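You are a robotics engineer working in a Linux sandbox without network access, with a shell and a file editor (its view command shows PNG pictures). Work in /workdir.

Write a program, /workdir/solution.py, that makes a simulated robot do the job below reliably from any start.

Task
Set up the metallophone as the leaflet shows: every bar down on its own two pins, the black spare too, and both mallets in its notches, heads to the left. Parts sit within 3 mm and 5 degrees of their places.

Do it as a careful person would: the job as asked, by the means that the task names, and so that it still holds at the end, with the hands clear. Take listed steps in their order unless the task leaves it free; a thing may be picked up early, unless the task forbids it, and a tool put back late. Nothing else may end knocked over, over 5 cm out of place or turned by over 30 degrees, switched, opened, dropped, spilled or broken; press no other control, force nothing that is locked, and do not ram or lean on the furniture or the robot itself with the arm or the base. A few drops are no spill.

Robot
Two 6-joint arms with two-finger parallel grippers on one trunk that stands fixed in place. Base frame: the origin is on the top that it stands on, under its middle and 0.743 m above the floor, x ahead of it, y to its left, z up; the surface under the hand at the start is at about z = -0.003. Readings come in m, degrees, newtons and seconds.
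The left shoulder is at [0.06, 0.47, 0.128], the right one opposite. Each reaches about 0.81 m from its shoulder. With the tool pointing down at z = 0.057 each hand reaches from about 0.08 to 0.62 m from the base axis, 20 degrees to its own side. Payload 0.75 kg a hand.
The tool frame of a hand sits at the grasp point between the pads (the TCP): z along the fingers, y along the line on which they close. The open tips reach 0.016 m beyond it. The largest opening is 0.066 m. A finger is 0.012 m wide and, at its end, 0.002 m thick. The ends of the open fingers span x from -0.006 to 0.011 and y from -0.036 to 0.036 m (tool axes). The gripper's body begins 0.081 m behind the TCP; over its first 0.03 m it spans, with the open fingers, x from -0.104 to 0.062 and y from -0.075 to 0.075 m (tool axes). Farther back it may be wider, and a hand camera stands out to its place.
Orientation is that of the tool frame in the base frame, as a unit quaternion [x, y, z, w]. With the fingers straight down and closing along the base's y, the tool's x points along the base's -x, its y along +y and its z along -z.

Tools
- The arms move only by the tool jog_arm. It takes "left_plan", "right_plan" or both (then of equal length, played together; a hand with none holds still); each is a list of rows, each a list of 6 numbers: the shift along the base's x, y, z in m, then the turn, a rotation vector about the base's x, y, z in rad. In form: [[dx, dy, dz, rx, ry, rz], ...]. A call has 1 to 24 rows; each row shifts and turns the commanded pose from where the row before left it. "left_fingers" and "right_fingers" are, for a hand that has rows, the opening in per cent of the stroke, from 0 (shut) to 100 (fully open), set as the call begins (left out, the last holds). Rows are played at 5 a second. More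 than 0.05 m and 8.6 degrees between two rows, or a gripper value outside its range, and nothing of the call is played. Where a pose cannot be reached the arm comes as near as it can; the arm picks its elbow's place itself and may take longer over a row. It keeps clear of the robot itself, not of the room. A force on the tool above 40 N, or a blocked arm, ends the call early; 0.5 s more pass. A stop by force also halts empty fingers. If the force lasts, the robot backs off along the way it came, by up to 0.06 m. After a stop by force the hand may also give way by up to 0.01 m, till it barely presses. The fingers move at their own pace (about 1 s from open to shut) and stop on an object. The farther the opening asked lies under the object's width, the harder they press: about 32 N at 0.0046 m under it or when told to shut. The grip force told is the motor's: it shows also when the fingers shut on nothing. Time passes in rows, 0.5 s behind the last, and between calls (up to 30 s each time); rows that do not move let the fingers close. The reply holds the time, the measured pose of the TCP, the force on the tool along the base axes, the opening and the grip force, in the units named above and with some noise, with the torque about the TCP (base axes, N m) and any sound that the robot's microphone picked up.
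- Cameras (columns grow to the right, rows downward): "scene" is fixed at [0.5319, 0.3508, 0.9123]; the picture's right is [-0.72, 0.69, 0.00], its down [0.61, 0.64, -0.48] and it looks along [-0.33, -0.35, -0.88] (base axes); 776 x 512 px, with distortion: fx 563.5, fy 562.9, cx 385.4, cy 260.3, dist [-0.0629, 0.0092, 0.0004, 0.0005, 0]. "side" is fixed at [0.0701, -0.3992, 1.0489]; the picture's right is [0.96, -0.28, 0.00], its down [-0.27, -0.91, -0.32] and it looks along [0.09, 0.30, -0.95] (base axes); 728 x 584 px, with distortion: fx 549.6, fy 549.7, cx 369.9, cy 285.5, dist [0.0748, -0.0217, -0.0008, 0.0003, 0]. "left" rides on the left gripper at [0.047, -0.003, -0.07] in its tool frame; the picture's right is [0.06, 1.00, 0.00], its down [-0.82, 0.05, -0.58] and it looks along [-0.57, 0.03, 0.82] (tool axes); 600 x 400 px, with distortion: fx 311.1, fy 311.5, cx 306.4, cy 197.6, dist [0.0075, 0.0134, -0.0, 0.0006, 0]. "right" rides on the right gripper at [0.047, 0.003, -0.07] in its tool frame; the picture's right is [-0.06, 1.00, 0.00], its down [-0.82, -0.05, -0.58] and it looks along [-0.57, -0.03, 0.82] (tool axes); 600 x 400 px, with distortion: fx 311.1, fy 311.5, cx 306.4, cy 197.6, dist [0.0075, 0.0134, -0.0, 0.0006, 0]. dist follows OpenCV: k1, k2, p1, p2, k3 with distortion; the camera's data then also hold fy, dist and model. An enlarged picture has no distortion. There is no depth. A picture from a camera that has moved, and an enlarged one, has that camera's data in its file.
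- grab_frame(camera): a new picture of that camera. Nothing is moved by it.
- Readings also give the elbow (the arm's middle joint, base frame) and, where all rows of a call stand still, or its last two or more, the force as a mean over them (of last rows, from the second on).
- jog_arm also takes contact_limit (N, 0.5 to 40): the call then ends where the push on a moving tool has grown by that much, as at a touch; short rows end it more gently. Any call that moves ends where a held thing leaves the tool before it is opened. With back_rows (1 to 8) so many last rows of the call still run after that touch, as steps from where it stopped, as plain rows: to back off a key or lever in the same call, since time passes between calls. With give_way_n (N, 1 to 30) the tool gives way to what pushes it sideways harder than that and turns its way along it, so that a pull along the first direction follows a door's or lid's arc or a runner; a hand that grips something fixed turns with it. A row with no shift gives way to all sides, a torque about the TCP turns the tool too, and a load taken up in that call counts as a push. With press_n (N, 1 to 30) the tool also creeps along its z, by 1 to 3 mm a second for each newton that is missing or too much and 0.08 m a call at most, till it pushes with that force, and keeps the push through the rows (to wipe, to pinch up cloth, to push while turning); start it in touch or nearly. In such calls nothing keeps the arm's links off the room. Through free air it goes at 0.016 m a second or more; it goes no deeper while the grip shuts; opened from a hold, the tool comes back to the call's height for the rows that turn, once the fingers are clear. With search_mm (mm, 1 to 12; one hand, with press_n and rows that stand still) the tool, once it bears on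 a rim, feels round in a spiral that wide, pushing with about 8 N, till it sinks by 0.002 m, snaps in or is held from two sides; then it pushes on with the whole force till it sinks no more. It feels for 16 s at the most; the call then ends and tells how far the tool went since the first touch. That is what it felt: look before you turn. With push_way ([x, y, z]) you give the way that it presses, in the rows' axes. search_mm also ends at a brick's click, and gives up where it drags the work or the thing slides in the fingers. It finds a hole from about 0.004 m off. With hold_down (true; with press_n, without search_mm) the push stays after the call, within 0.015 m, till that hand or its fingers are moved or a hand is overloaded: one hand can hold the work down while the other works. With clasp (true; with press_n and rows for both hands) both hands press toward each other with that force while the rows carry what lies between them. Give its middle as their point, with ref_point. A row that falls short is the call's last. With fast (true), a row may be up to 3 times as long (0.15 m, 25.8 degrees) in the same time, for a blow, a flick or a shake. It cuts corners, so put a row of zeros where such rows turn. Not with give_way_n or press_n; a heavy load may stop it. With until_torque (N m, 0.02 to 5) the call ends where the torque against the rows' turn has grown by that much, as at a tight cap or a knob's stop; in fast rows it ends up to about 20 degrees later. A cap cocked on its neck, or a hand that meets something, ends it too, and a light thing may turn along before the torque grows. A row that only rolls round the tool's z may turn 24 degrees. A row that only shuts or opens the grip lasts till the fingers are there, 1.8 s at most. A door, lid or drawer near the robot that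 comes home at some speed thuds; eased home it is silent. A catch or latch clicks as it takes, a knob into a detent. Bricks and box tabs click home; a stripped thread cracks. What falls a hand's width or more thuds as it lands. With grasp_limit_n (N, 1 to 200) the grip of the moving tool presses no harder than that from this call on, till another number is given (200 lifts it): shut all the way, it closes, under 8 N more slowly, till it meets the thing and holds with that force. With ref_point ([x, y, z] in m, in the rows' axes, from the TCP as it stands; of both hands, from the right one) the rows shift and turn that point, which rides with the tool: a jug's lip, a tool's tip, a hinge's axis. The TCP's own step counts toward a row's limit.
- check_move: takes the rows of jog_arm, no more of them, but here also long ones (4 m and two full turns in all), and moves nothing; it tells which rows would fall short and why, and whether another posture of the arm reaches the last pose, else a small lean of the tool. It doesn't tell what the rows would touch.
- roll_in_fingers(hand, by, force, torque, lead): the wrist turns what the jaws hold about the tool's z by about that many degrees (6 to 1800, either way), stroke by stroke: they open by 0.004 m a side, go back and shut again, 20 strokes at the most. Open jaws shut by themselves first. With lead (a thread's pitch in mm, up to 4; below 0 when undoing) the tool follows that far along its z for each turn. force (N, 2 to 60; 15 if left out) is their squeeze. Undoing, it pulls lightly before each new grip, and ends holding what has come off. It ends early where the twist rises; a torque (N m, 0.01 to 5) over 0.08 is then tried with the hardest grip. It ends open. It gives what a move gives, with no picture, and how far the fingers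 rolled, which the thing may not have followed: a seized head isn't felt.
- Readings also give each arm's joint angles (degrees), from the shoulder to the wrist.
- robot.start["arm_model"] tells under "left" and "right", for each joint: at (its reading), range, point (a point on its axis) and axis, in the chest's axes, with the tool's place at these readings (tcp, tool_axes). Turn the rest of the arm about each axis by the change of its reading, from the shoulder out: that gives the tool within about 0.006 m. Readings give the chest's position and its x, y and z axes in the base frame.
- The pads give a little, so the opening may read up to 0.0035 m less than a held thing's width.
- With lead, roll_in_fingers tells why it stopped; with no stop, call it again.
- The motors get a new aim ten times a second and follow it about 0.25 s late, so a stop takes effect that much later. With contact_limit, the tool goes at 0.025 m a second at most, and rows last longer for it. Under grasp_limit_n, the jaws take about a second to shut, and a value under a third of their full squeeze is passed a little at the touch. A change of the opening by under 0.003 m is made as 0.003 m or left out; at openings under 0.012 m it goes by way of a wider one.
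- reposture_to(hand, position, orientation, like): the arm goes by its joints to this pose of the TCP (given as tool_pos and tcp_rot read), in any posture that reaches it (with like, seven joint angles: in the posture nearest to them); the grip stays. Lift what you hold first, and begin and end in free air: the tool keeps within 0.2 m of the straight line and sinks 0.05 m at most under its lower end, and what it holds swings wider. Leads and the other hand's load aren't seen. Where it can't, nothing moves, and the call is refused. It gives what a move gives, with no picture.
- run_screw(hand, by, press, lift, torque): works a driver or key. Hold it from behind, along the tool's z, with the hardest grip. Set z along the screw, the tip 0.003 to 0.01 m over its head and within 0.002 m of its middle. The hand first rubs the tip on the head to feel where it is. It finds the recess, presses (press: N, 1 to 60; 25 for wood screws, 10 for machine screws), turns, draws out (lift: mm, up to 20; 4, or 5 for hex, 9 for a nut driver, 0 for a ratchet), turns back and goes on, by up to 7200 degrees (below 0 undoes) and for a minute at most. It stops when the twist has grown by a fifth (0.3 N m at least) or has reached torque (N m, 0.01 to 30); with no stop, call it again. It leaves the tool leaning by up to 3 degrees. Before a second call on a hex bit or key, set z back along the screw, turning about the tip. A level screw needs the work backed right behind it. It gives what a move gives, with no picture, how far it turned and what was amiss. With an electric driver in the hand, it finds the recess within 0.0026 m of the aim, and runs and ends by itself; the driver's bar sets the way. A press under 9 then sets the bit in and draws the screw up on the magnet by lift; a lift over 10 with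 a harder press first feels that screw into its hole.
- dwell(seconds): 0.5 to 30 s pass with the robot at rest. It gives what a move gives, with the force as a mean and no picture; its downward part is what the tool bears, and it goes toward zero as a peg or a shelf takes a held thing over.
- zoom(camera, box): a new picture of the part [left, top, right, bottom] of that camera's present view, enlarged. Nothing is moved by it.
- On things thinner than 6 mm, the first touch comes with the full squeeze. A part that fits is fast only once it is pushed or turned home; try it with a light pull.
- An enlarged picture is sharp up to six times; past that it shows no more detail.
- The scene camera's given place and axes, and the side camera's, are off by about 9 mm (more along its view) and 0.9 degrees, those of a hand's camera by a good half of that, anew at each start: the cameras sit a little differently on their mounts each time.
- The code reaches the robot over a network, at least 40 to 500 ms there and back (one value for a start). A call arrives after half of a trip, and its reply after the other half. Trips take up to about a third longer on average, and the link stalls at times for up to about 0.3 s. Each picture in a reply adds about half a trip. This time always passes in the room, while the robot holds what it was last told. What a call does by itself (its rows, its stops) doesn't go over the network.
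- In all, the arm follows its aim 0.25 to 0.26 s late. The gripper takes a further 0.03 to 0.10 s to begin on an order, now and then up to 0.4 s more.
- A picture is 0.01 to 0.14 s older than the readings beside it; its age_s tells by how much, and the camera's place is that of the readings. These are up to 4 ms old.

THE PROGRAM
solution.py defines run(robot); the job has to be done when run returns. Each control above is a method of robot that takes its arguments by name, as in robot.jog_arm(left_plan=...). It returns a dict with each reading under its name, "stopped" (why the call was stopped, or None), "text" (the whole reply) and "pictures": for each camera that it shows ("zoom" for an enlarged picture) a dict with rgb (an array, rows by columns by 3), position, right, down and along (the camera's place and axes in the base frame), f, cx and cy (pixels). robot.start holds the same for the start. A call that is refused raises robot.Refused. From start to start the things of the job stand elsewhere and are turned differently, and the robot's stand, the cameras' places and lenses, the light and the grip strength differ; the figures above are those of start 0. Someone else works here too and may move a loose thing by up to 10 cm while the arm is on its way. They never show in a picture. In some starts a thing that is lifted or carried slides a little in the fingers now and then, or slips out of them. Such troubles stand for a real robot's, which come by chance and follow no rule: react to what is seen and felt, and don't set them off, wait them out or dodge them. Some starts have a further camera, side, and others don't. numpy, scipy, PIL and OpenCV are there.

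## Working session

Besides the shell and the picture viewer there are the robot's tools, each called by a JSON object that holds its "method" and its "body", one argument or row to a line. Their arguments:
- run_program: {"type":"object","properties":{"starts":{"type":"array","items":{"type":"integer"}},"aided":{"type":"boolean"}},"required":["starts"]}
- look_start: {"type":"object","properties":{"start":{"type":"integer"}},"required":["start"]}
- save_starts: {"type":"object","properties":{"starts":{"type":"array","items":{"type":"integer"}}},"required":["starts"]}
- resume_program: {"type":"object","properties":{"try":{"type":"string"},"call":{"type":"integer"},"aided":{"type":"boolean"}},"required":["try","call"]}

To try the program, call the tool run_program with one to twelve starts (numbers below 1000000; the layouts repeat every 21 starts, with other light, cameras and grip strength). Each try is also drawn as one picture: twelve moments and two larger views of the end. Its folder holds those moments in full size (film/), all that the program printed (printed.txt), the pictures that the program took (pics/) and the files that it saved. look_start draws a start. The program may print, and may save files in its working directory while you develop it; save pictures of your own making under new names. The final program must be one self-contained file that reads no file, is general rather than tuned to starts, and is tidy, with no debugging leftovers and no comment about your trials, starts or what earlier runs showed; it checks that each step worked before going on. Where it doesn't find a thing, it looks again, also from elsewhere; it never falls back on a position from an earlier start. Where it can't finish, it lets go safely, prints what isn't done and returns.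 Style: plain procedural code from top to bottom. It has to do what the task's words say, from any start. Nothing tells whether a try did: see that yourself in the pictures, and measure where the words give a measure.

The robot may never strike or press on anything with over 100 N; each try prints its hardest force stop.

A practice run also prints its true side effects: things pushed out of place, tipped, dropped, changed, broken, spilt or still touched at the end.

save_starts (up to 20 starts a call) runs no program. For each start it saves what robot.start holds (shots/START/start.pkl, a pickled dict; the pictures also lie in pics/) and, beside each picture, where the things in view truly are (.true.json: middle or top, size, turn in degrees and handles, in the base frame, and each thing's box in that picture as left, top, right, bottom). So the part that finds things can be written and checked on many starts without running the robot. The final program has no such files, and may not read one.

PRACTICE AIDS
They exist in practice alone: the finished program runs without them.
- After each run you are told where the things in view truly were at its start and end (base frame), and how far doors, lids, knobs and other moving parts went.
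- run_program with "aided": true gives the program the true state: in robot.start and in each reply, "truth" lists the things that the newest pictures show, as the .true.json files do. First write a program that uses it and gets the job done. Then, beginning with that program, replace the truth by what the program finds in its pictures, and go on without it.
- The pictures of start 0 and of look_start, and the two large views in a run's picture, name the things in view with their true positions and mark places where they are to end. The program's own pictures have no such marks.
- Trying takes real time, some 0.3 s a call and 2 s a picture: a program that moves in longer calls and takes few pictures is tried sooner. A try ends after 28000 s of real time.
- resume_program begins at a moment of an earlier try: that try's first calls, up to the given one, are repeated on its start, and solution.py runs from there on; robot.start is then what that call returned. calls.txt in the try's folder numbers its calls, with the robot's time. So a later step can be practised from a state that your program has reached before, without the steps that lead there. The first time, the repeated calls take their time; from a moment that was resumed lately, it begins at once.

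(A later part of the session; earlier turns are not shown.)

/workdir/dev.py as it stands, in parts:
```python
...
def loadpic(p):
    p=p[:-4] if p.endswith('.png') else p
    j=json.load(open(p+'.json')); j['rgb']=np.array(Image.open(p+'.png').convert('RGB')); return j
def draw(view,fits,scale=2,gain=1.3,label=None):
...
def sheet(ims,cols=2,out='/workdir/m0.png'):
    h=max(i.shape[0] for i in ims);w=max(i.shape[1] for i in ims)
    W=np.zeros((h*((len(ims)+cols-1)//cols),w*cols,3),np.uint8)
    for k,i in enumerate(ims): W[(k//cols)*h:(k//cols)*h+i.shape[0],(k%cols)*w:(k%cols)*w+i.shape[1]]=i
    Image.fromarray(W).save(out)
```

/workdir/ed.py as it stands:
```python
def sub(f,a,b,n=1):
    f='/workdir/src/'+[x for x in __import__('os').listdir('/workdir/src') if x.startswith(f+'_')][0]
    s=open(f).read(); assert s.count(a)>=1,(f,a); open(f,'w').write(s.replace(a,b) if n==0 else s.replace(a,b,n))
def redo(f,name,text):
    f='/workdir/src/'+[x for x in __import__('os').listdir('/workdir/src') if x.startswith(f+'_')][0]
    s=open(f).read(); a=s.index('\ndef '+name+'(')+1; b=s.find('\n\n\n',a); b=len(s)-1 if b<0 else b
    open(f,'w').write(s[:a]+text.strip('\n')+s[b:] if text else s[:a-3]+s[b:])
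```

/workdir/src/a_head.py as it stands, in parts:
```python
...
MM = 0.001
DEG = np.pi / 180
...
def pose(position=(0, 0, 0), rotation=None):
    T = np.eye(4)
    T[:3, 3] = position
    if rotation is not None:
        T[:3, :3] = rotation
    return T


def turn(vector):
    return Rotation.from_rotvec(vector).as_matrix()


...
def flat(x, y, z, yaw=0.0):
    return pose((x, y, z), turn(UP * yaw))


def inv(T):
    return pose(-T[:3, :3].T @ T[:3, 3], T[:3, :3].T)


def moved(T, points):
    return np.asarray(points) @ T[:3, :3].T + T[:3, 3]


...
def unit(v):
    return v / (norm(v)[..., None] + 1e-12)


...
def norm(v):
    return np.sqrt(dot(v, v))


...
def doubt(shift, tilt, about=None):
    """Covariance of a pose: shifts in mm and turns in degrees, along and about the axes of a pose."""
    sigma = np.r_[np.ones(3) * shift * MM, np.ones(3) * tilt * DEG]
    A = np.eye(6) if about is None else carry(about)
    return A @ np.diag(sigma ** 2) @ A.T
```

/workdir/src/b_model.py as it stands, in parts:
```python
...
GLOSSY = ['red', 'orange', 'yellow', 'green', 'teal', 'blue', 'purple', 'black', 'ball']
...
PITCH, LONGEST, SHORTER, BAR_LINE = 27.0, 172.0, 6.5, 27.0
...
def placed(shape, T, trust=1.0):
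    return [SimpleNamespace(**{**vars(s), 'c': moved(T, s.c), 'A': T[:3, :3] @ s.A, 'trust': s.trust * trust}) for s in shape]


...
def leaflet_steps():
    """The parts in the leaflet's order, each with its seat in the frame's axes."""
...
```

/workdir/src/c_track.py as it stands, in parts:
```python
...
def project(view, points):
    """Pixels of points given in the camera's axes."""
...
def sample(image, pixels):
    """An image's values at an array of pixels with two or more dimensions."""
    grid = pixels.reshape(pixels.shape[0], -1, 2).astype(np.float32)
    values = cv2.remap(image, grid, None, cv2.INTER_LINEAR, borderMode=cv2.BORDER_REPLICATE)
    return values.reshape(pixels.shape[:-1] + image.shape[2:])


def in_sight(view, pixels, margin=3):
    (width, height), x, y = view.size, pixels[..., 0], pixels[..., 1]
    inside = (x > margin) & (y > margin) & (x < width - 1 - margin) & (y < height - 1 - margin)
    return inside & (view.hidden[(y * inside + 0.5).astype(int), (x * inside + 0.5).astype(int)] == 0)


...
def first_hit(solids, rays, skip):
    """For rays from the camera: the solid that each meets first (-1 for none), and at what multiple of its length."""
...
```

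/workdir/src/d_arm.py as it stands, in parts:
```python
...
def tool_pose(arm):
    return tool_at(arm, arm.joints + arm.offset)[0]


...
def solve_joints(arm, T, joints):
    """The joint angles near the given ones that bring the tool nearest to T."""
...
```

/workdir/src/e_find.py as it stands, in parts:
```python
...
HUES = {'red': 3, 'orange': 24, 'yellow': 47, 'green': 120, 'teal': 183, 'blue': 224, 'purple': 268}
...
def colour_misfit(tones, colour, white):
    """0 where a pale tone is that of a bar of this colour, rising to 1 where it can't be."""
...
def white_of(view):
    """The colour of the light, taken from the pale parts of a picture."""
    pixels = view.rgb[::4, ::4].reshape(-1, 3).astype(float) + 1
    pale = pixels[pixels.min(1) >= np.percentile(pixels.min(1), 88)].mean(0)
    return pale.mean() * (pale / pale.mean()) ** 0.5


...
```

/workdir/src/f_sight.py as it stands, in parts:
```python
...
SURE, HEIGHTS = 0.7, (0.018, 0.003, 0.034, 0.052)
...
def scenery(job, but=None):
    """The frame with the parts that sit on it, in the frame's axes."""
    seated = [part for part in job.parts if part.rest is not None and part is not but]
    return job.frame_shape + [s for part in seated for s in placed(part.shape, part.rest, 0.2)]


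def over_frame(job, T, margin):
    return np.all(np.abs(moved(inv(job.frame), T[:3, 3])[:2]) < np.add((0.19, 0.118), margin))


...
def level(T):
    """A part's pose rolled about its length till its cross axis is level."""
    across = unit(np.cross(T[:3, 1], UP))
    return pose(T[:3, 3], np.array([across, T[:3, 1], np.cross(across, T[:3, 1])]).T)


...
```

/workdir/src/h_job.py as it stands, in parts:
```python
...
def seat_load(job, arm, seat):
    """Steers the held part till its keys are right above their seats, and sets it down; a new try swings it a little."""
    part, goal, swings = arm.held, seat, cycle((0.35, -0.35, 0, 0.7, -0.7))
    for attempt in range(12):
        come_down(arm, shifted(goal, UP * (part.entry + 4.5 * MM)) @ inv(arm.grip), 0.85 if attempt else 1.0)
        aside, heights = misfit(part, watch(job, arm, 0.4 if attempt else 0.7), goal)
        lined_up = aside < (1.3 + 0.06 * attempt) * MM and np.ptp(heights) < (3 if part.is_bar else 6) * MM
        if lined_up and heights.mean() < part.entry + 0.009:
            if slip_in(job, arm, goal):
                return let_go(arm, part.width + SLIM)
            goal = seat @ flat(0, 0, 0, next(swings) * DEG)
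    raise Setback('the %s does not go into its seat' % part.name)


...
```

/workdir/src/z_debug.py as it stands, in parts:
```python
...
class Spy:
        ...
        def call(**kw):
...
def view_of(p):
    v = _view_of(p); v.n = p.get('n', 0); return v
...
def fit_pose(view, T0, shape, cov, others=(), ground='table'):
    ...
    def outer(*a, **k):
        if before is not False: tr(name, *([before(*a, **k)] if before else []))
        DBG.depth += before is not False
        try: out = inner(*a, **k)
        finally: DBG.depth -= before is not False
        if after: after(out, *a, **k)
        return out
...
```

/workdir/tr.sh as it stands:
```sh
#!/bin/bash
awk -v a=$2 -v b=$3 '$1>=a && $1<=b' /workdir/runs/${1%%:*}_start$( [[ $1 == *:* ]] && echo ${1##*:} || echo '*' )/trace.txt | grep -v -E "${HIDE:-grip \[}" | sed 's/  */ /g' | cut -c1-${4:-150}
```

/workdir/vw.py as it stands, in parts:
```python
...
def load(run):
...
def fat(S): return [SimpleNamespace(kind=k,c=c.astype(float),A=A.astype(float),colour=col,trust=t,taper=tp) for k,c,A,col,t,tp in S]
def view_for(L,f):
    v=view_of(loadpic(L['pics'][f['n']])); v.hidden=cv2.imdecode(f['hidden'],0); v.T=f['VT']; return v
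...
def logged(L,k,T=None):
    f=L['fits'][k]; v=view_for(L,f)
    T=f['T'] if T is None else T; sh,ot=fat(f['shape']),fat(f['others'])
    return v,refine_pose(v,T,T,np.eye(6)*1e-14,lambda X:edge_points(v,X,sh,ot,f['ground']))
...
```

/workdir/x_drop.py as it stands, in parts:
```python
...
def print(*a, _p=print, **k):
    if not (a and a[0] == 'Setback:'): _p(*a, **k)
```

```bash
cd /workdir && HIDE="spot|frame|down|misfit.*XX" ./tr.sh 029:22 376 398 110 | grep -v " go " | head -40; python3 - <<'E'
import pickle
L=pickle.load(open('/workdir/runs/029_start22/log.pkl','rb'))
last=None
for c,T in L['truth']:
    if 380<c<402:
        for t in T:
            if t['name']=='long purple bar' and t!=last: print(c,t['centre'],t['yaw'],t['tilt']); last=t
E
```

```text
 376 815.4 travel l [390.1 309.8 103.8] left [-2.3 -1.2 -2.5] [-0.1 0.3 -0.1] w 65.7
 377 815.4 misfit 422.93 [-35.4 -26.7]
 377 815.4 fit#203 purple sup 0.97 n 129 off 1.6 [-0.5 -2.1 -0.2] [6.4 0.4 1.6] 1.0 1.0 0.8
 377 815.4 worth 0.97
 377 815.4 seat? long purple bar False [ 255.4 -156.6 -35.3 322.1 -259.4 -27.1]
 377 815.4 at [388.1 322.7 14.3] yaw -12.0 tilt 6.4 
 377 815.4 plan left cost 3.7 way -1 place -18 open 25 lean 10 seat
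 377 815.4 grasp
 380 821.2 fit#204 purple sup 0.95 n 180 off 1.8 [0.4 2.5 2.7] [0.9 0. 0.2] 1.0 0.7 0.9
 380 821.2 tip [ 0.1 -20.8 12.5] True
 382 824.2 fit#205 purple sup 0.98 n 212 off 0.7 [0.2 0.5 1.5] [-0.1 0.5 -0. ] 1.0 0.9 1.0
 382 824.2 tip [ -0.3 -19.2 -6.3] True
 385 830.0 deliver
 388 842.5 travel l [256.7 0.3 106.4] left [ 0.7 2.7 -3.4] [0.6 0.4 0.6] w 18.9
 389 842.5 fit#206 purple sup 0.96 n 183 off 0.4 [ 0. 0.1 -0.2] [-0.6 0. 0.3] 1.0 0.9 0.8
 389 842.5 grip [ -0.1 -19.2 -6.5] w 18.9
 389 842.5 seat_load
 391 847.5 fit#209 purple sup 0.95 n 181 off 0.5 [-0. -0. 0.4] [-0.1 0. 0. ] 1.0 0.8 0.9
 391 847.5 grip [ -0.1 -19.1 -7. ] w 18.9
 391 847.5 misfit 2.50 [16.8 16.1]
 393 851.9 fit#211 purple sup 0.95 n 182 off 0.2 [-0. -0. 0.] [-0.1 0. -0. ] 1.0 0.8 1.0
 393 851.9 grip [ -0.1 -19.1 -7.1] w 18.9
 393 851.9 misfit 0.63 [19.7 19.6]
 395 855.1 fit#213 purple sup 0.94 n 178 off 2.0 [ 0. -0.1 1.2] [1.9 0. 0.1] 1.0 0.8 0.9
 395 855.1 grip [ -0.1 -19.2 -7.6] w 18.8
 395 855.1 misfit 1.08 [11.5 13.7]
 397 857.8 fit#215 purple sup 0.94 n 180 off 2.5 [-0. -0.1 1.3] [2.9 0. 0.2] 1.0 0.8 0.9
 397 857.8 grip [ -0.2 -19.6 -8. ] w 18.8
 397 857.8 misfit 1.11 [10.4 13.6]
381 [0.408, 0.301, 0.004] -12.0 9
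384 [0.407, 0.301, 0.028] -12.0 9
385 [0.407, 0.301, 0.091] -12.0 9
386 [0.405, 0.292, 0.092] -18.0 9
387 [0.292, 0.076, 0.084] -167.0 11
388 [0.23, -0.028, 0.071] 103.0 2
389 [0.229, -0.028, 0.071] 103.0 2
390 [0.255, -0.032, 0.055] 102.0 3
392 [0.253, -0.033, 0.058] 102.0 3
394 [0.253, -0.034, 0.051] 102.0 4
396 [0.253, -0.034, 0.05] 102.0 4
398 [0.251, -0.031, 0.056] 102.0 4
400 [0.252, -0.034, 0.059] 103.0 2
```

```bash
cd /workdir && HIDE="spot|grip|tip|misfit|worth" ./tr.sh 029:22 358 393 130 | grep -E "frame|===|plan|travel|SETB|DROP" | head -30; HIDE="spot|grip|tip|misfit|worth" ./tr.sh 029:22 817 900 130 | grep -E "frame|===|plan|SETB" | head -8;  python3 vw.py 029:22 2 1 206+207 211+212
```

```text
 358 776.8 fit#193 frame sup 0.82 n 338 off 0.2 [-0.4 0.2 0. ] [ 0. 0.1 -0. ] 
 358 776.8 advance ======== long purple bar
 358 776.8 plan left cost 3.0 way 1 place 18 open 40 lean 0 seat
 359 781.8 travel r [ 328.1 -437.3 220. ] left [-3.8 -1. 0.9] [-0.1 0.4 -0.2] w 65.9
 360 786.3 travel l [474.8 421.9 104. ] left [ 2.2 -0.6 0.9] [-0.5 0.1 0.4] w 65.9
 361 786.3 plan left cost 2.8 way 1 place 18 open 40 lean 0 seat
 370 802.7 DROP long purple bar [385.8 312.6 106.9]
 372 805.6 SETBACK the DROP
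 372 805.6 advance ======== long purple bar
 372 805.6 plan left cost 2.6 way 1 place 18 open 40 lean 0 seat
 373 807.5 travel l [290.9 201.5 104. ] left [ 0.1 -3.6 0.3] [-0.2 -0.1 -0. ] w 65.7
 374 807.5 fit#200 frame sup 0.42 n 56 off 2.8 [-5.5 4.2 -4.5] [ 0.3 -0.4 0.2] 
 374 807.5 fit#201 frame sup 0.81 n 104 off 2.3 [-12.1 6. -17.1] [-0.5 -1.4 -0. ] 
 374 807.5 plan left cost 3.2 way -1 place -12 open 25 lean 10 seat
 376 815.4 travel l [390.1 309.8 103.8] left [-2.3 -1.2 -2.5] [-0.1 0.3 -0.1] w 65.7
 377 815.4 plan left cost 3.7 way -1 place -18 open 25 lean 10 seat
 388 842.5 travel l [256.7 0.3 106.4] left [ 0.7 2.7 -3.4] [0.6 0.4 0.6] w 18.9
 389 842.5 fit#207 frame sup 0.31 n 73 off 3.5 [ 5. -9.3 -0.6] [-0.2 -0.2 -0.5] 
 389 842.5 fit#208 frame sup 0.80 n 194 off 3.2 [ -8.3 -20.7 15.5] [ 1. 0.6 -0.5] 
 391 847.5 fit#210 frame sup 0.75 n 180 off 1.4 [-1.5 2.1 1.3] [0.3 0.1 0.2] 
 393 851.9 fit#212 frame sup 0.75 n 180 off 0.3 [ 0.2 0.3 -0.1] [ 0.1 -0. -0. ] 
 817 1697.1 fit#639 frame sup 0.81 n 196 off 0.2 [-0.5 -0.1 -0.1] [-0. 0.1 0. ] 
 817 1697.1 SETBACK the long purple bar does not go into its seat
 817 1697.1 advance ======== short red bar
 826 1724.1 plan right cost 1.2 way 1 place 18 open 40 lean 0 seat
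 829 1733.2 plan right cost 0.7 way 1 place 18 open 40 lean 0 seat
 840 1751.8 SETBACK the DROP
 840 1751.8 advance ======== short red bar
 840 1751.8 plan right cost 0.7 way 1 place 18 open 40 lean 0 seat
(449, 449)
```

View /workdir/m0.png

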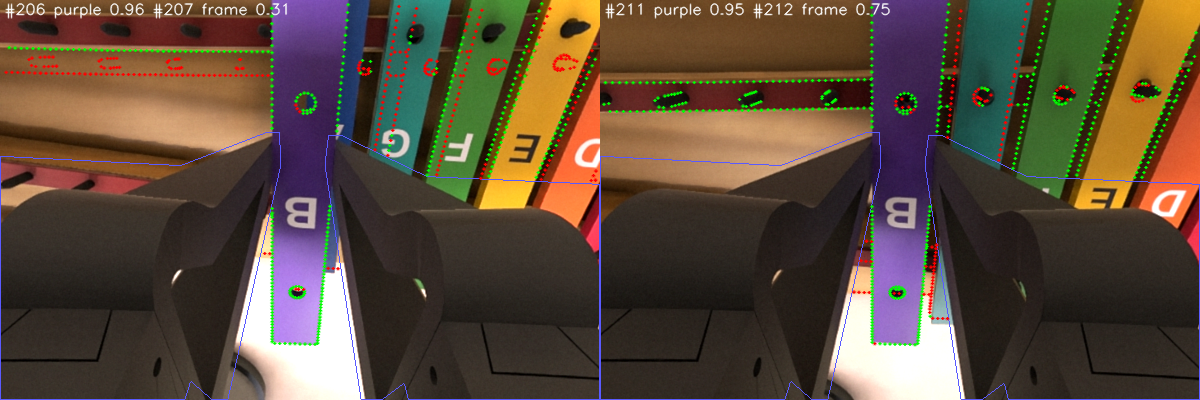

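```bash
cd /workdir && cat > t55.py <<'E'
from vw import *
allc=[]
for d in sorted(glob.glob('runs/02[34679]_*')):
    L=pickle.load(open(d+'/log.pkl','rb')); F=L['fits']; out=[]
    for k,f in enumerate(F):
        if f['what']=='frame' and f['caller']=='need_frame':
            tcp=np.array([0.003,-0.002,0.084]) # tool point in the camera
            sh=lambda g:norm(moved(inv(g['T']),tcp)-moved(inv(g['T0']),tcp))*1000
            if F[k-1]['what']=='frame' and F[k-1]['n']==f['n']:
                g=F[k-1]
                if f['support']>g['support']+0.1 or g['support']<0.55: out.append('%d:%.2f/%d(%.0f)>%.2f/%d(%.0f)'%(f['n'],g['support'],g['count'],sh(g),f['support'],f['count'],sh(f)))
            else: allc.append((f['support'],f['count'],sh(f)))
    if out: print(d[5:],' '.join(out[:9]))
a=np.array(allc); print(len(a)); print(np.percentile(a,[0.5,2,10,50,90,98,99.5],axis=0).T)
E
python3 t55.py
```

```text
023_start22 57:0.51/77(0)>0.52/78(0)
024_start24 77:0.41/54(7)>1.00/75(16) 341:0.51/120(12)>0.78/181(17) 503:0.40/21(2)>0.17/7(20) 524:0.41/22(2)>0.39/20(2) 569:0.37/22(3)>0.40/24(4) 590:0.40/21(2)>0.33/20(3) 660:0.64/15(1)>0.82/17(1)
024_start25 545:0.71/11(0)>0.83/12(1) 555:0.68/11(0)>0.86/12(1) 561:0.63/9(1)>0.79/13(2) 604:0.44/5(1)>0.39/4(2)
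024_start30 375:0.34/56(9)>0.80/161(20)
026_start36 876:0.70/10(2)>0.94/15(5)
026_start40 373:0.53/118(0)>0.54/119(0) 531:0.18/36(7)>0.22/40(19)
029_start22 374:0.42/56(8)>0.81/104(20) 389:0.31/73(10)>0.80/194(28) 478:0.22/54(4)>0.82/225(9) 578:0.20/51(10)>0.84/232(18) 616:0.55/128(1)>0.61/143(1) 649:0.16/39(5)>0.74/184(9) 952:0.63/149(0)>0.92/210(27) 1245:0.31/84(12)>0.85/232(20) 1275:0.69/12(0)>0.87/15(2)
029_start24 642:0.59/76(14)>0.77/100(15)
2718
[[  0.476   0.634   0.696   0.808   0.922   0.977   0.998]
 [ 11.311  16.42   55.431 171.626 284.651 351.868 378.216]
 [  0.071   0.116   0.21    0.661   3.591   7.842  11.371]]
```

```bash
cd /workdir && cat > e5.py <<'E'
from ed import *
redo('f','sight_frame','''def wrong_colour(view, shape, covers):
    """How much of the bars of a shape (camera's axes) shows another colour than their own, from 0 to 1."""
    spots, misfits = np.array(list(product((-0.6, 0.6), np.linspace(-0.9, 0.9, 10), (1,)))), [np.zeros(3)]
    for s in shape:
        if s.kind == 'box' and s.colour in HUES:
            points = s.c + spots @ s.A.T
            pixels = project(view, points)
            seen = in_sight(view, pixels) & (first_hit(covers, points, -1)[1] > 1)
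            misfits.append(colour_misfit(sample(view.pale, pixels[None])[0], s.colour, white_of(view))[seen])
    return np.concatenate(misfits).clip(0, 1).mean()


def fit_frame(view, T, shape, cov, covers):
    fit = fit_pose(view, T, shape, cov, covers)
    fit.merit = fit.support - 0.3 * wrong_colour(view, placed(shape, fit.T), covers)
    return fit


def sight_frame(job, arm, view, scale):
    """Fits the frame in a hand's picture and corrects the arm's offsets by it; tells whether the frame was there.

    One pin is like the next, so after a long move the fit has to beat those that are one pin off.
    """
    covers = [] if arm.held is None else placed(arm.held.shape, inv(arm.mount) @ arm.grip)
    for part in job.parts:
        if part.rest is None and part is not arm.held and part.score >= SURE and over_frame(job, part.T, 0):
            covers += placed(part.shape, inv(view.T) @ part.T)
    T, shape, cov = inv(view.T) @ job.frame, scenery(job), doubt(3, 0.8, inv(job.frame) @ tool_pose(arm))
    near, wide = (3.5, 6) if arm.adrift else (scale, 3)
    fit = fit_frame(view, T, shape, cov * near ** 2, covers)
    if fit.support < 0.72:
        rival = fit_frame(view, T, shape, cov * wide ** 2, covers)
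        fit = rival if rival.merit > fit.merit + 0.1 and rival.support > 0.62 and rival.count > 30 else fit
    if scale >= 1:
        rivals = [fit_frame(view, fit.T @ pose((step * MM, 0, 0)), shape, cov / 2, covers) for step in (-PITCH, PITCH)]
        rival = max(rivals, key=lambda rival: rival.merit)
        fit = rival if rival.merit > fit.merit + 0.05 and rival.support > 0.62 and rival.count > 60 else fit
    if fit.support < (0.62 if arm.adrift else 0.45) or fit.count < 30 * arm.adrift or fit.off > 6:
        return False
    view.T, arm.adrift = job.frame @ inv(fit.T), False
    arm.offset = solve_joints(arm, view.T @ inv(arm.mount), arm.joints + arm.offset) - arm.joints
    return True''')
E
python3 e5.py; cat > t56.py <<'E'
from vw import *
rows=[]; t0=time.time()
for run in sys.argv[1:]:
    L=load(run); F=L['fits']
    for k,f in enumerate(F):
        if f['what']=='frame' and f['caller']=='need_frame' and np.trace(f['cov'][3:,3:])/3>(0.79*DEG)**2:
            if F[k+1]['what']=='frame' and F[k+1]['n']==f['n'] and F[k+1]['support']>f['support']: continue
            v=view_for(L,f); sh,ot=fat(f['shape']),fat(f['others']); cov=f['cov']/(np.trace(f['cov'][3:,3:])/3/(0.8*DEG)**2)
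            wc=wrong_colour(v,placed(sh,f['T']),ot); m=f['support']-0.3*wc
            r=max([fit_frame(v,f['T']@pose((s*MM,0,0)),sh,cov/2,ot) for s in (-27,27)],key=lambda r:r.merit)
            rows.append((m-r.merit,run,f['n'],f['support'],f['count'],wc,r.support,r.count))
rows.sort()
for r in rows[:14]: print('%.2f %s %d own %.2f/%d wc %.2f rival %.2f/%d'%r)
print(len(rows),np.percentile([r[0] for r in rows],[10,25,50]),np.percentile([r[5] for r in rows],[50,90,99]),(time.time()-t0)/len(rows))
E
(python3 t56.py 029:22 024:30 027:39 > o1.txt &  python3 t56.py 024:24 024:25 027:35 023:21 027:38 > o2.txt; wait); cat o1.txt o2.txt
```

```text
-0.51 029:22 926 own 0.63/151 wc 0.85 rival 0.89/206
-0.51 029:22 944 own 0.65/160 wc 0.79 rival 0.92/217
-0.51 029:22 924 own 0.64/152 wc 0.80 rival 0.91/210
-0.50 029:22 942 own 0.66/157 wc 0.82 rival 0.91/215
-0.50 029:22 940 own 0.65/160 wc 0.77 rival 0.93/223
-0.50 029:22 950 own 0.65/158 wc 0.76 rival 0.92/215
-0.50 029:22 940 own 0.65/160 wc 0.77 rival 0.92/222
-0.49 029:22 948 own 0.64/155 wc 0.79 rival 0.90/215
-0.49 029:22 950 own 0.66/159 wc 0.76 rival 0.92/216
-0.49 029:22 932 own 0.64/157 wc 0.78 rival 0.90/217
-0.49 029:22 938 own 0.64/156 wc 0.81 rival 0.90/215
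-0.49 029:22 932 own 0.64/158 wc 0.78 rival 0.90/217
-0.49 029:22 946 own 0.65/156 wc 0.79 rival 0.90/218
-0.49 029:22 934 own 0.65/162 wc 0.82 rival 0.89/212
233 [-0.407 -0.361  0.094] [0.137 0.872 0.94 ] 1.3760086773802793
-0.09 024:25 594 own 0.78/10 wc 0.00 rival 0.87/12
-0.08 024:24 590 own 0.33/20 wc 0.59 rival 0.44/18
-0.04 027:38 44 own 0.66/52 wc 0.00 rival 0.71/44
-0.04 024:25 545 own 0.83/12 wc 0.25 rival 0.80/12
-0.01 024:25 70 own 0.92/70 wc 0.00 rival 0.93/57
0.01 027:35 95 own 0.78/210 wc 0.00 rival 0.78/160
0.01 024:25 33 own 0.68/73 wc 0.00 rival 0.68/72
0.01 024:24 503 own 0.17/7 wc 0.48 rival 0.10/4
0.02 024:24 56 own 0.96/122 wc 0.00 rival 0.94/115
0.02 027:35 81 own 0.99/155 wc 0.00 rival 0.97/128
0.03 023:21 29 own 1.00/113 wc 0.00 rival 0.97/105
0.03 024:24 36 own 0.64/89 wc 0.00 rival 0.61/84
0.03 023:21 81 own 0.97/86 wc 0.00 rival 0.93/72
0.04 024:24 32 own 0.65/98 wc 0.00 rival 0.61/101
319 [0.123 0.244 0.373] [0.028 0.115 0.284] 1.237362978974106
```

```bash
cd /workdir && cat > e6.py <<'E'
from ed import *
sub('f',"rival.merit > fit.merit + 0.05 and rival.support > 0.62 and rival.count > 60 else fit","rival.merit > fit.merit + 0.08 and rival.support > 0.62 and rival.count > max(fit.count, 60) else fit")
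sub('h',"""            goal = seat @ flat(0, 0, 0, next(swings) * DEG)
""","""            goal = seat @ flat(0, 0, 0, next(swings) * DEG)
    job.frame_in_doubt = True
""")
E
python3 e6.py; cat > t57.py <<'E'
from vw import *
# usage: t57.py cols scale run:start@call[/colour] ...  -> best fit in that picture
ims=[]
for a in sys.argv[3:]:
    run,_,n=a.partition('@'); n,_,col=n.partition('/'); L=load(run); n=max(k for k in L['pics'] if k<=int(n))
    ks=[k for k,f in enumerate(L['fits']) if f['n']==n and f['what']==col]
    if ks:
        k=max(ks,key=lambda k:L['fits'][k]['support']); v,f=logged(L,k); ims.append(draw(v,[f],float(sys.argv[2]),1.2,'%s %d #%d %.2f'%(run,n,k,L['fits'][k]['support'])))
    else: ims.append(draw(view_of(loadpic(L['pics'][n])),[],float(sys.argv[2]),1.2,'%s %d'%(run,n)))
sheet(ims,int(sys.argv[1]))
E
python3 t57.py 3 0.75 029:23@78/red 029:23@84/red 029:23@89/red 029:23@114/red 029:23@350/teal 029:24@144/orange 029:35@162/orange 029:35@219/orange 029:35@318/green; HIDE="spot|worth|misfit" ./tr.sh 029:23 344 351 130 | tail -12
```

```text
 346 722.0 tip [ 0.4 -17.7 -2.1] True
 347 724.5 go l [229.6 304.2 11.5] left [1. 0.4 2.2] [-0.3 -0.1 0.1] w 40.3
 348 724.5 fit#183 teal sup 0.96 n 224 off 0.1 [ 0.2 -0.1 -0.1] [ 0. 0.1 -0. ] 1.0 0.8 1.0
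 348 724.5 tip [ 0.9 -17.7 -2.1] True
 349 727.1 go l [229.8 304.1 11.5] left [0.8 0.5 2.2] [-0.3 -0.1 -0. ] w 40.1
 350 727.1 fit#184 teal sup 0.96 n 224 off 0.1 [0.1 0.2 0. ] [-0.1 0.1 0. ] 1.0 0.8 1.0
 350 727.1 tip [ 0.8 -17.7 -2.2] True
 351 728.4 !! stopped in row 1 (left hand): the force on the tool passed its limit at 45 N (the readings are from after the stop);
 351 728.4 SETBACK the left arm was stopped: stopped in row 1 (left hand): the force on the tool passed its limit at 45 N (the rea
 351 728.4 advance ======== long teal bar
 351 728.4 plan left cost 3.6 way 1 place 18 open 25 lean 10 seat
 351 728.4 inspect
```

View /workdir/m0.png

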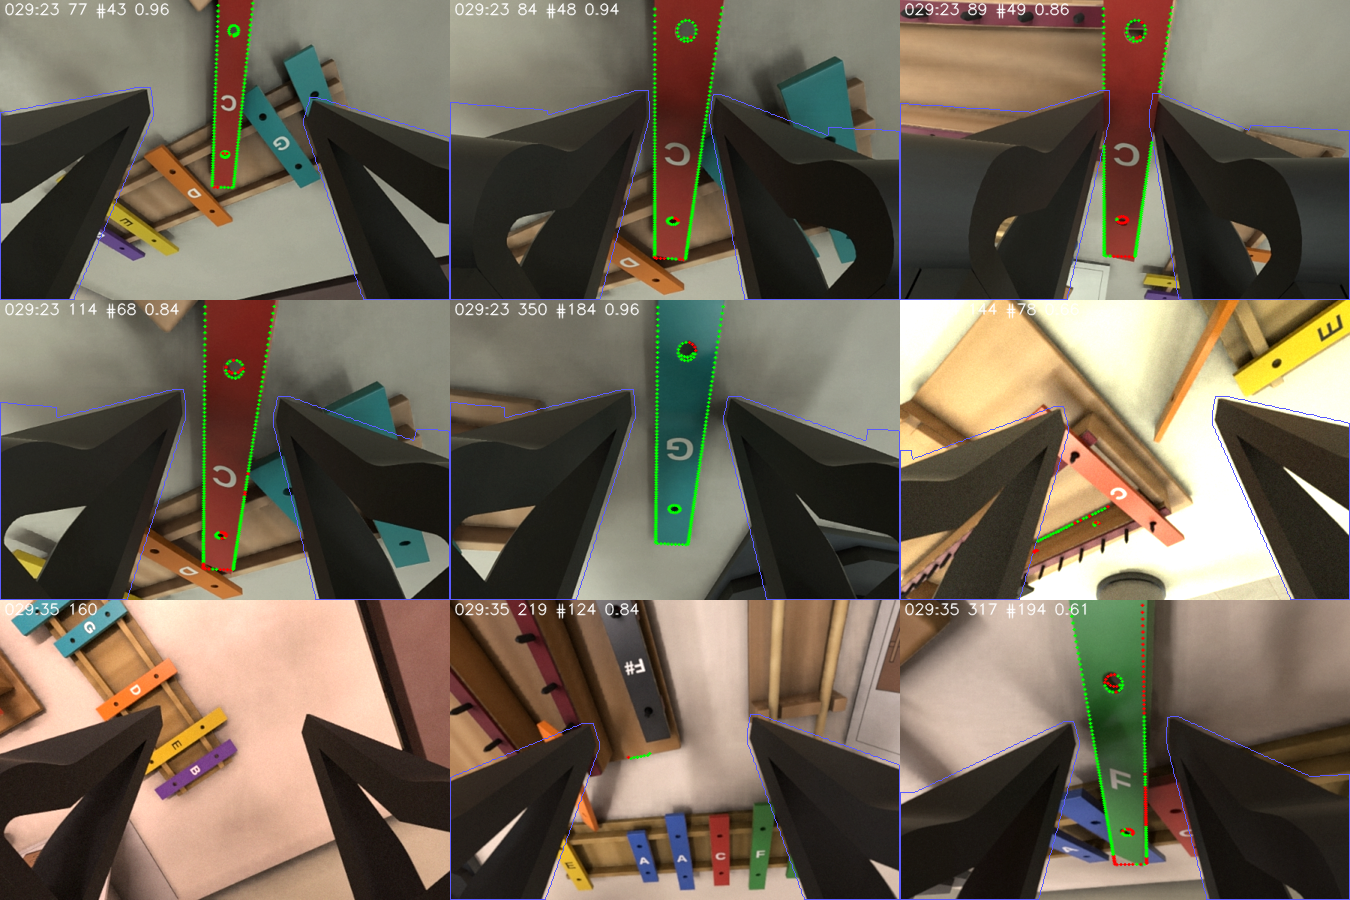

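```bash
cd /workdir && cat > tt.py <<'E'
import pickle,glob,sys
r,s=sys.argv[1].split(':'); L=pickle.load(open(glob.glob(f'/workdir/runs/{r}_start{s}/log.pkl')[0],'rb')); last=None
for c,T in L['truth']:
    if int(sys.argv[3])<=c<=int(sys.argv[4]):
        for t in T:
            if t['name'].startswith(sys.argv[2]) and t!=last: print(c,[round(v*1000) for v in t['centre']],int(t['yaw']),t['tilt'],[round(v*1000) for v in t['foot_top_z']],end=' | '); last=t
print()
E
python3 tt.py 029:23 "long red" 72 131; HIDE="spot|worth|misfit|frame|seat|travel" ./tr.sh 029:23 77 89 110; python3 tt.py 029:35 "long orange" 134 180;  HIDE="spot|worth|misfit|frame|seat|travel" ./tr.sh 029:35 161 171 110 | tail -14
```

```text
72 [361, 306, 15] -29 11 [8, 22] | 85 [361, 305, 15] -29 11 [8, 22] | 86 [359, 306, 36] -29 11 [29, 43] | 87 [359, 306, 94] -29 11 [87, 101] | 88 [269, 201, 100] -76 10 [93, 107] | 90 [270, 195, 97] -77 10 [90, 103] | 92 [362, 303, 94] -30 4 [88, 100] | 93 [363, 303, 26] -29 9 [11, 42] | 94 [363, 303, 23] -28 13 [4, 43] | 95 [363, 304, 15] -31 14 [8, 23] | 96 [363, 305, 16] -31 20 [8, 25] | 115 [362, 305, 16] -32 21 [8, 25] | 116 [362, 304, 24] 28 89 [13, 36] | 117 [360, 305, 100] 58 90 [88, 111] | 118 [351, 302, 11] -44 18 [-4, 25] | 125 [351, 302, 11] -44 20 [-4, 26] | 126 [350, 302, 33] -44 20 [18, 48] | 127 [350, 302, 103] -44 20 [88, 118] | 128 [269, 195, 98] -78 19 [89, 108] | 130 [270, 195, 100] -78 19 [90, 109] | 
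 77 151.0 fit#43 red sup 0.96 n 148 off 1.9 [ 1.4 -6.3 2.7] [2.8 0.2 0.8] 1.0 0.9 0.9
 77 151.0 fit#44 orange sup 0.97 n 98 off 0.4 [-0.3 -0.5 0.4] [ 1.5 0.8 -0.5] 1.0 1.0 0.9
 77 151.0 fit#45 teal sup 0.89 n 104 off 4.1 [-1.4 0.8 4.1] [ 9.8 -0.9 5.6] 0.9 0.8 0.8
 77 151.0 at [365.4 304.6 15.9] yaw -29.4 tilt 2.9 
 77 151.0 grasp
 79 157.3 down l [357.6 290.6 45.6] left [ 2.9 -3.1 -0.1] [-0. 0.2 -0.3] w 28.0
 80 157.3 fit#46 red sup 0.95 n 203 off 0.4 [-0.1 -0.9 0.5] [ 0. 0.3 -0.1] 1.0 0.9 0.9
 80 157.3 tip [ 4. -17.3 13.9] True
 81 161.3 down l [357. 289.9 46. ] left [ 0.3 -0.5 0.1] [-0.1 -0.2 0.1] w 28.0
 82 161.3 fit#47 red sup 0.95 n 200 off 0.4 [ 0.1 0.1 -0.8] [0.5 0.1 0. ] 1.0 1.0 0.8
 82 161.3 tip [ 0.2 -17.1 15.3] True
 83 163.8 go l [357.1 289.9 26.1] left [-0.1 -0.6 0.1] [ 0. 0. -0.2] w 28.0
 84 163.8 fit#48 red sup 0.94 n 236 off 0.5 [ 0.1 -0.1 0.5] [-0.4 0.7 -0. ] 1.0 0.9 0.8
 84 163.8 tip [ 0.2 -18.2 -4.8] True
 86 167.9 go l [356.9 289.3 46.8] left [-1.9 1.1 -0.3] [ 0.3 0.4 -0.1] w 19.2
 87 169.3 go l [355. 290.3 104.9] left [-0.1 -0.5 -1. ] [-0.1 -0.1 -0.3] w 19.2
 87 169.3 deliver
 89 172.7 fit#49 red sup 0.86 n 191 off 0.7 [ 0.1 -0.5 -0.6] [-1. -0. 0.1] 1.0 0.8 0.2
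 89 172.7 fit#50 red sup 0.85 n 188 off 0.3 [ 0.1 -0.5 -0.6] [-1. -0. 0.1] 1.0 0.8 0.2
 89 172.7 fit#51 red sup 0.85 n 188 off 0.3 [ 0.1 -0.5 -0.6] [-1. -0. 0.1] 1.0 0.8 0.2
 89 172.7 SETBACK the long red bar is not seen in the fingers
 89 172.7 advance ======== long red bar
 89 172.7 deliver
134 [333, -261, 24] 170 158 [-10, 57] | 169 [335, -260, 24] 171 158 [-10, 57] | 170 [334, -262, 45] 171 158 [12, 78] | 171 [338, -263, 27] 160 143 [-10, 65] | 
 163 387.5 plan right cost -3.4 way -1 place -18 open 40 lean 20 RELAY
 163 387.5 grasp
 165 394.2 down r [ 333.1 -271.2 55.1] left [-1.9 1.4 -1.7] [-0.4 0.1 0.2] w 40.0
 166 394.2 fit#85 orange sup 0.92 n 215 off 0.6 [ 0.5 0.8 -1.4] [ 0.4 -0.6 -0.1] 0.9 0.8 1.0
 166 394.2 tip [ -2.9 -13. 13. ] True
 167 397.4 go r [ 333.8 -270. 35. ] left [ 2.5 -1. -0.5] [-0.1 0.1 -0.3] w 40.0
 168 397.4 fit#86 orange sup 0.92 n 203 off 0.3 [ 0.1 0.1 -0.4] [-0.4 -0.4 -0. ] 0.9 0.8 0.9
 168 397.4 tip [ 2.3 -20.6 -3.6] True
 170 402.1 go r [ 336.1 -270.8 55.4] left [-1.9 -2.5 1.1] [-0.1 0. -0.3] w 19.2
 171 404.1 !! stopped in row 4 (right hand): the held thing left the tool; the commanded pose is now the measu
 171 404.1 SETBACK the right arm was stopped: stopped in row 4 (right hand): the held thing left the tool; the
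 171 404.1 advance ======== long orange bar
 171 404.1 plan right cost 1.1 way -1 place -18 open 40 lean 0 RELAY
 171 404.1 inspect
```

```bash
cd /workdir && cat > t58.py <<'E'
from vw import *
# roll hypotheses on pictures with truth
ROLLS=(0,-12,12,-25,25)
rows=[]; parts=leaflet_steps(); rng=np.random.default_rng(0)
for run in sys.argv[1:]:
    L=load(run); F=L['fits']; TR=dict(L['truth']); done=set()
    for k,f in enumerate(F):
        if f['what'] in GLOSSY[:8] and f['caller'] in ('guesses','sight_again') and f['support']>0.6 and f['count']>60 and f['n'] not in done:
            sh,ot=fat(f['shape']),fat(f['others']); bar=[p for p in parts if p.is_bar and p.colour==f['what'] and abs(p.length/2-sh[0].A[1,1])<1e-4][0]
            t=[t for t in TR.get(f['n'],[]) if t['name']==bar.name]
            W=f['VT']@f['T']
            if not t or norm(np.array(t[0]['centre'])[:2]-W[:2,3])>0.035 or abs(W[2,3]-0.0455)<0.002: continue
            done.add(f['n']); t=t[0]; tilt=min(t['tilt'],180-t['tilt'])*DEG; ext=t['foot_top_z'][1]-t['foot_top_z'][0]
            r=np.linspace(0,tilt,200); p=np.arccos(np.clip(np.cos(tilt)/np.cos(r),-1,1)); e=bar.length*np.sin(p)+0.02*np.sin(r)*np.cos(p)+0.005*np.cos(tilt)
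            roll=r[np.argmin(np.abs(e-ext)/0.001+np.abs(p-abs(np.arcsin(W[2,1])))/(3*DEG))]/DEG
            if tilt<2*DEG and rng.random()>0.25: continue
            v=view_for(L,f); res=[]
            for a in ROLLS:
                T=inv(v.T)@level(W)@pose(rotation=turn((0,a*DEG,0)))
                cov=doubt(np.array([1,2,2]),np.array([3,5,1])); s=unit(inv(T)[:3,3])*0.005; cov[:3,:3]+=np.outer(s,s)
                g=fit_pose(v,T,sh,cov,ot,f['ground']); res.append((g.support,-np.degrees(np.arcsin((v.T@g.T)[2,0]))))
            b=max(res); rows.append((roll,f['caller'][0],run[4:],f['n'],res[0][0],res[0][1],b[0],b[1]))
pickle.dump(rows,open('roll_%s.pkl'%sys.argv[1][4:],'wb'))
E
(python3 t58.py 029:22 029:23 029:21 &  python3 t58.py 029:35 029:24 029:29 026:26; wait); cat > t59.py <<'E'
import pickle,numpy as np
R=sorted(pickle.load(open('roll_22.pkl','rb'))+pickle.load(open('roll_35.pkl','rb')))
for c in 'gs':
  print(c)
  for lo,hi in ((0,2),(2,6),(6,9),(9,13),(13,18),(18,50)):
    S=np.array([(r[0],r[4],abs(r[5]),r[6]-r[4],abs(r[7])) for r in R if lo<=r[0]<hi and r[1]==c])
    if len(S): print(lo,hi,len(S),'sup0',np.percentile(S[:,1],[10,50]).round(2),'roll0',np.percentile(S[:,2],[10,50,90]).round(0),'gain',np.percentile(S[:,3],[10,50,90,100]).round(3),'best roll',np.percentile(S[:,4],[10,50,90,100]).round(0))
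E
python3 t59.py
```

```text
g
0 2 69 sup0 [0.92 0.96] roll0 [0. 1. 2.] gain [0.    0.    0.012 0.158] best roll [ 0.  2.  6. 15.]
2 6 30 sup0 [0.83 0.96] roll0 [0. 2. 3.] gain [0.    0.    0.032 0.098] best roll [ 0.  4. 10. 23.]
6 9 11 sup0 [0.94 0.97] roll0 [1. 2. 5.] gain [0.    0.    0.009 0.022] best roll [ 1.  5.  9. 10.]
9 13 8 sup0 [0.97 0.97] roll0 [0. 4. 5.] gain [0.003 0.016 0.025 0.029] best roll [ 4.  9. 12. 15.]
13 18 3 sup0 [0.91 0.97] roll0 [2. 3. 8.] gain [0.013 0.015 0.035 0.04 ] best roll [14. 17. 20. 21.]
18 50 6 sup0 [0.75 0.78] roll0 [1. 1. 4.] gain [0.042 0.128 0.195 0.204] best roll [ 9. 22. 26. 27.]
s
0 2 126 sup0 [0.93 0.97] roll0 [0. 0. 2.] gain [0.    0.    0.014 0.066] best roll [0. 1. 5. 8.]
2 6 36 sup0 [0.9  0.94] roll0 [0. 2. 4.] gain [0.    0.    0.015 0.039] best roll [1. 3. 6. 9.]
6 9 13 sup0 [0.9  0.96] roll0 [0. 5. 6.] gain [0.    0.    0.015 0.027] best roll [3. 5. 7. 8.]
9 13 7 sup0 [0.88 0.96] roll0 [4. 5. 6.] gain [0.    0.004 0.034 0.037] best roll [ 5.  9. 10. 11.]
13 18 4 sup0 [0.88 0.91] roll0 [ 8. 10. 12.] gain [0.    0.    0.039 0.055] best roll [ 9. 12. 13. 14.]
18 50 5 sup0 [0.82 0.87] roll0 [ 9. 17. 18.] gain [0.007 0.018 0.09  0.094] best roll [16. 19. 21. 21.]
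```

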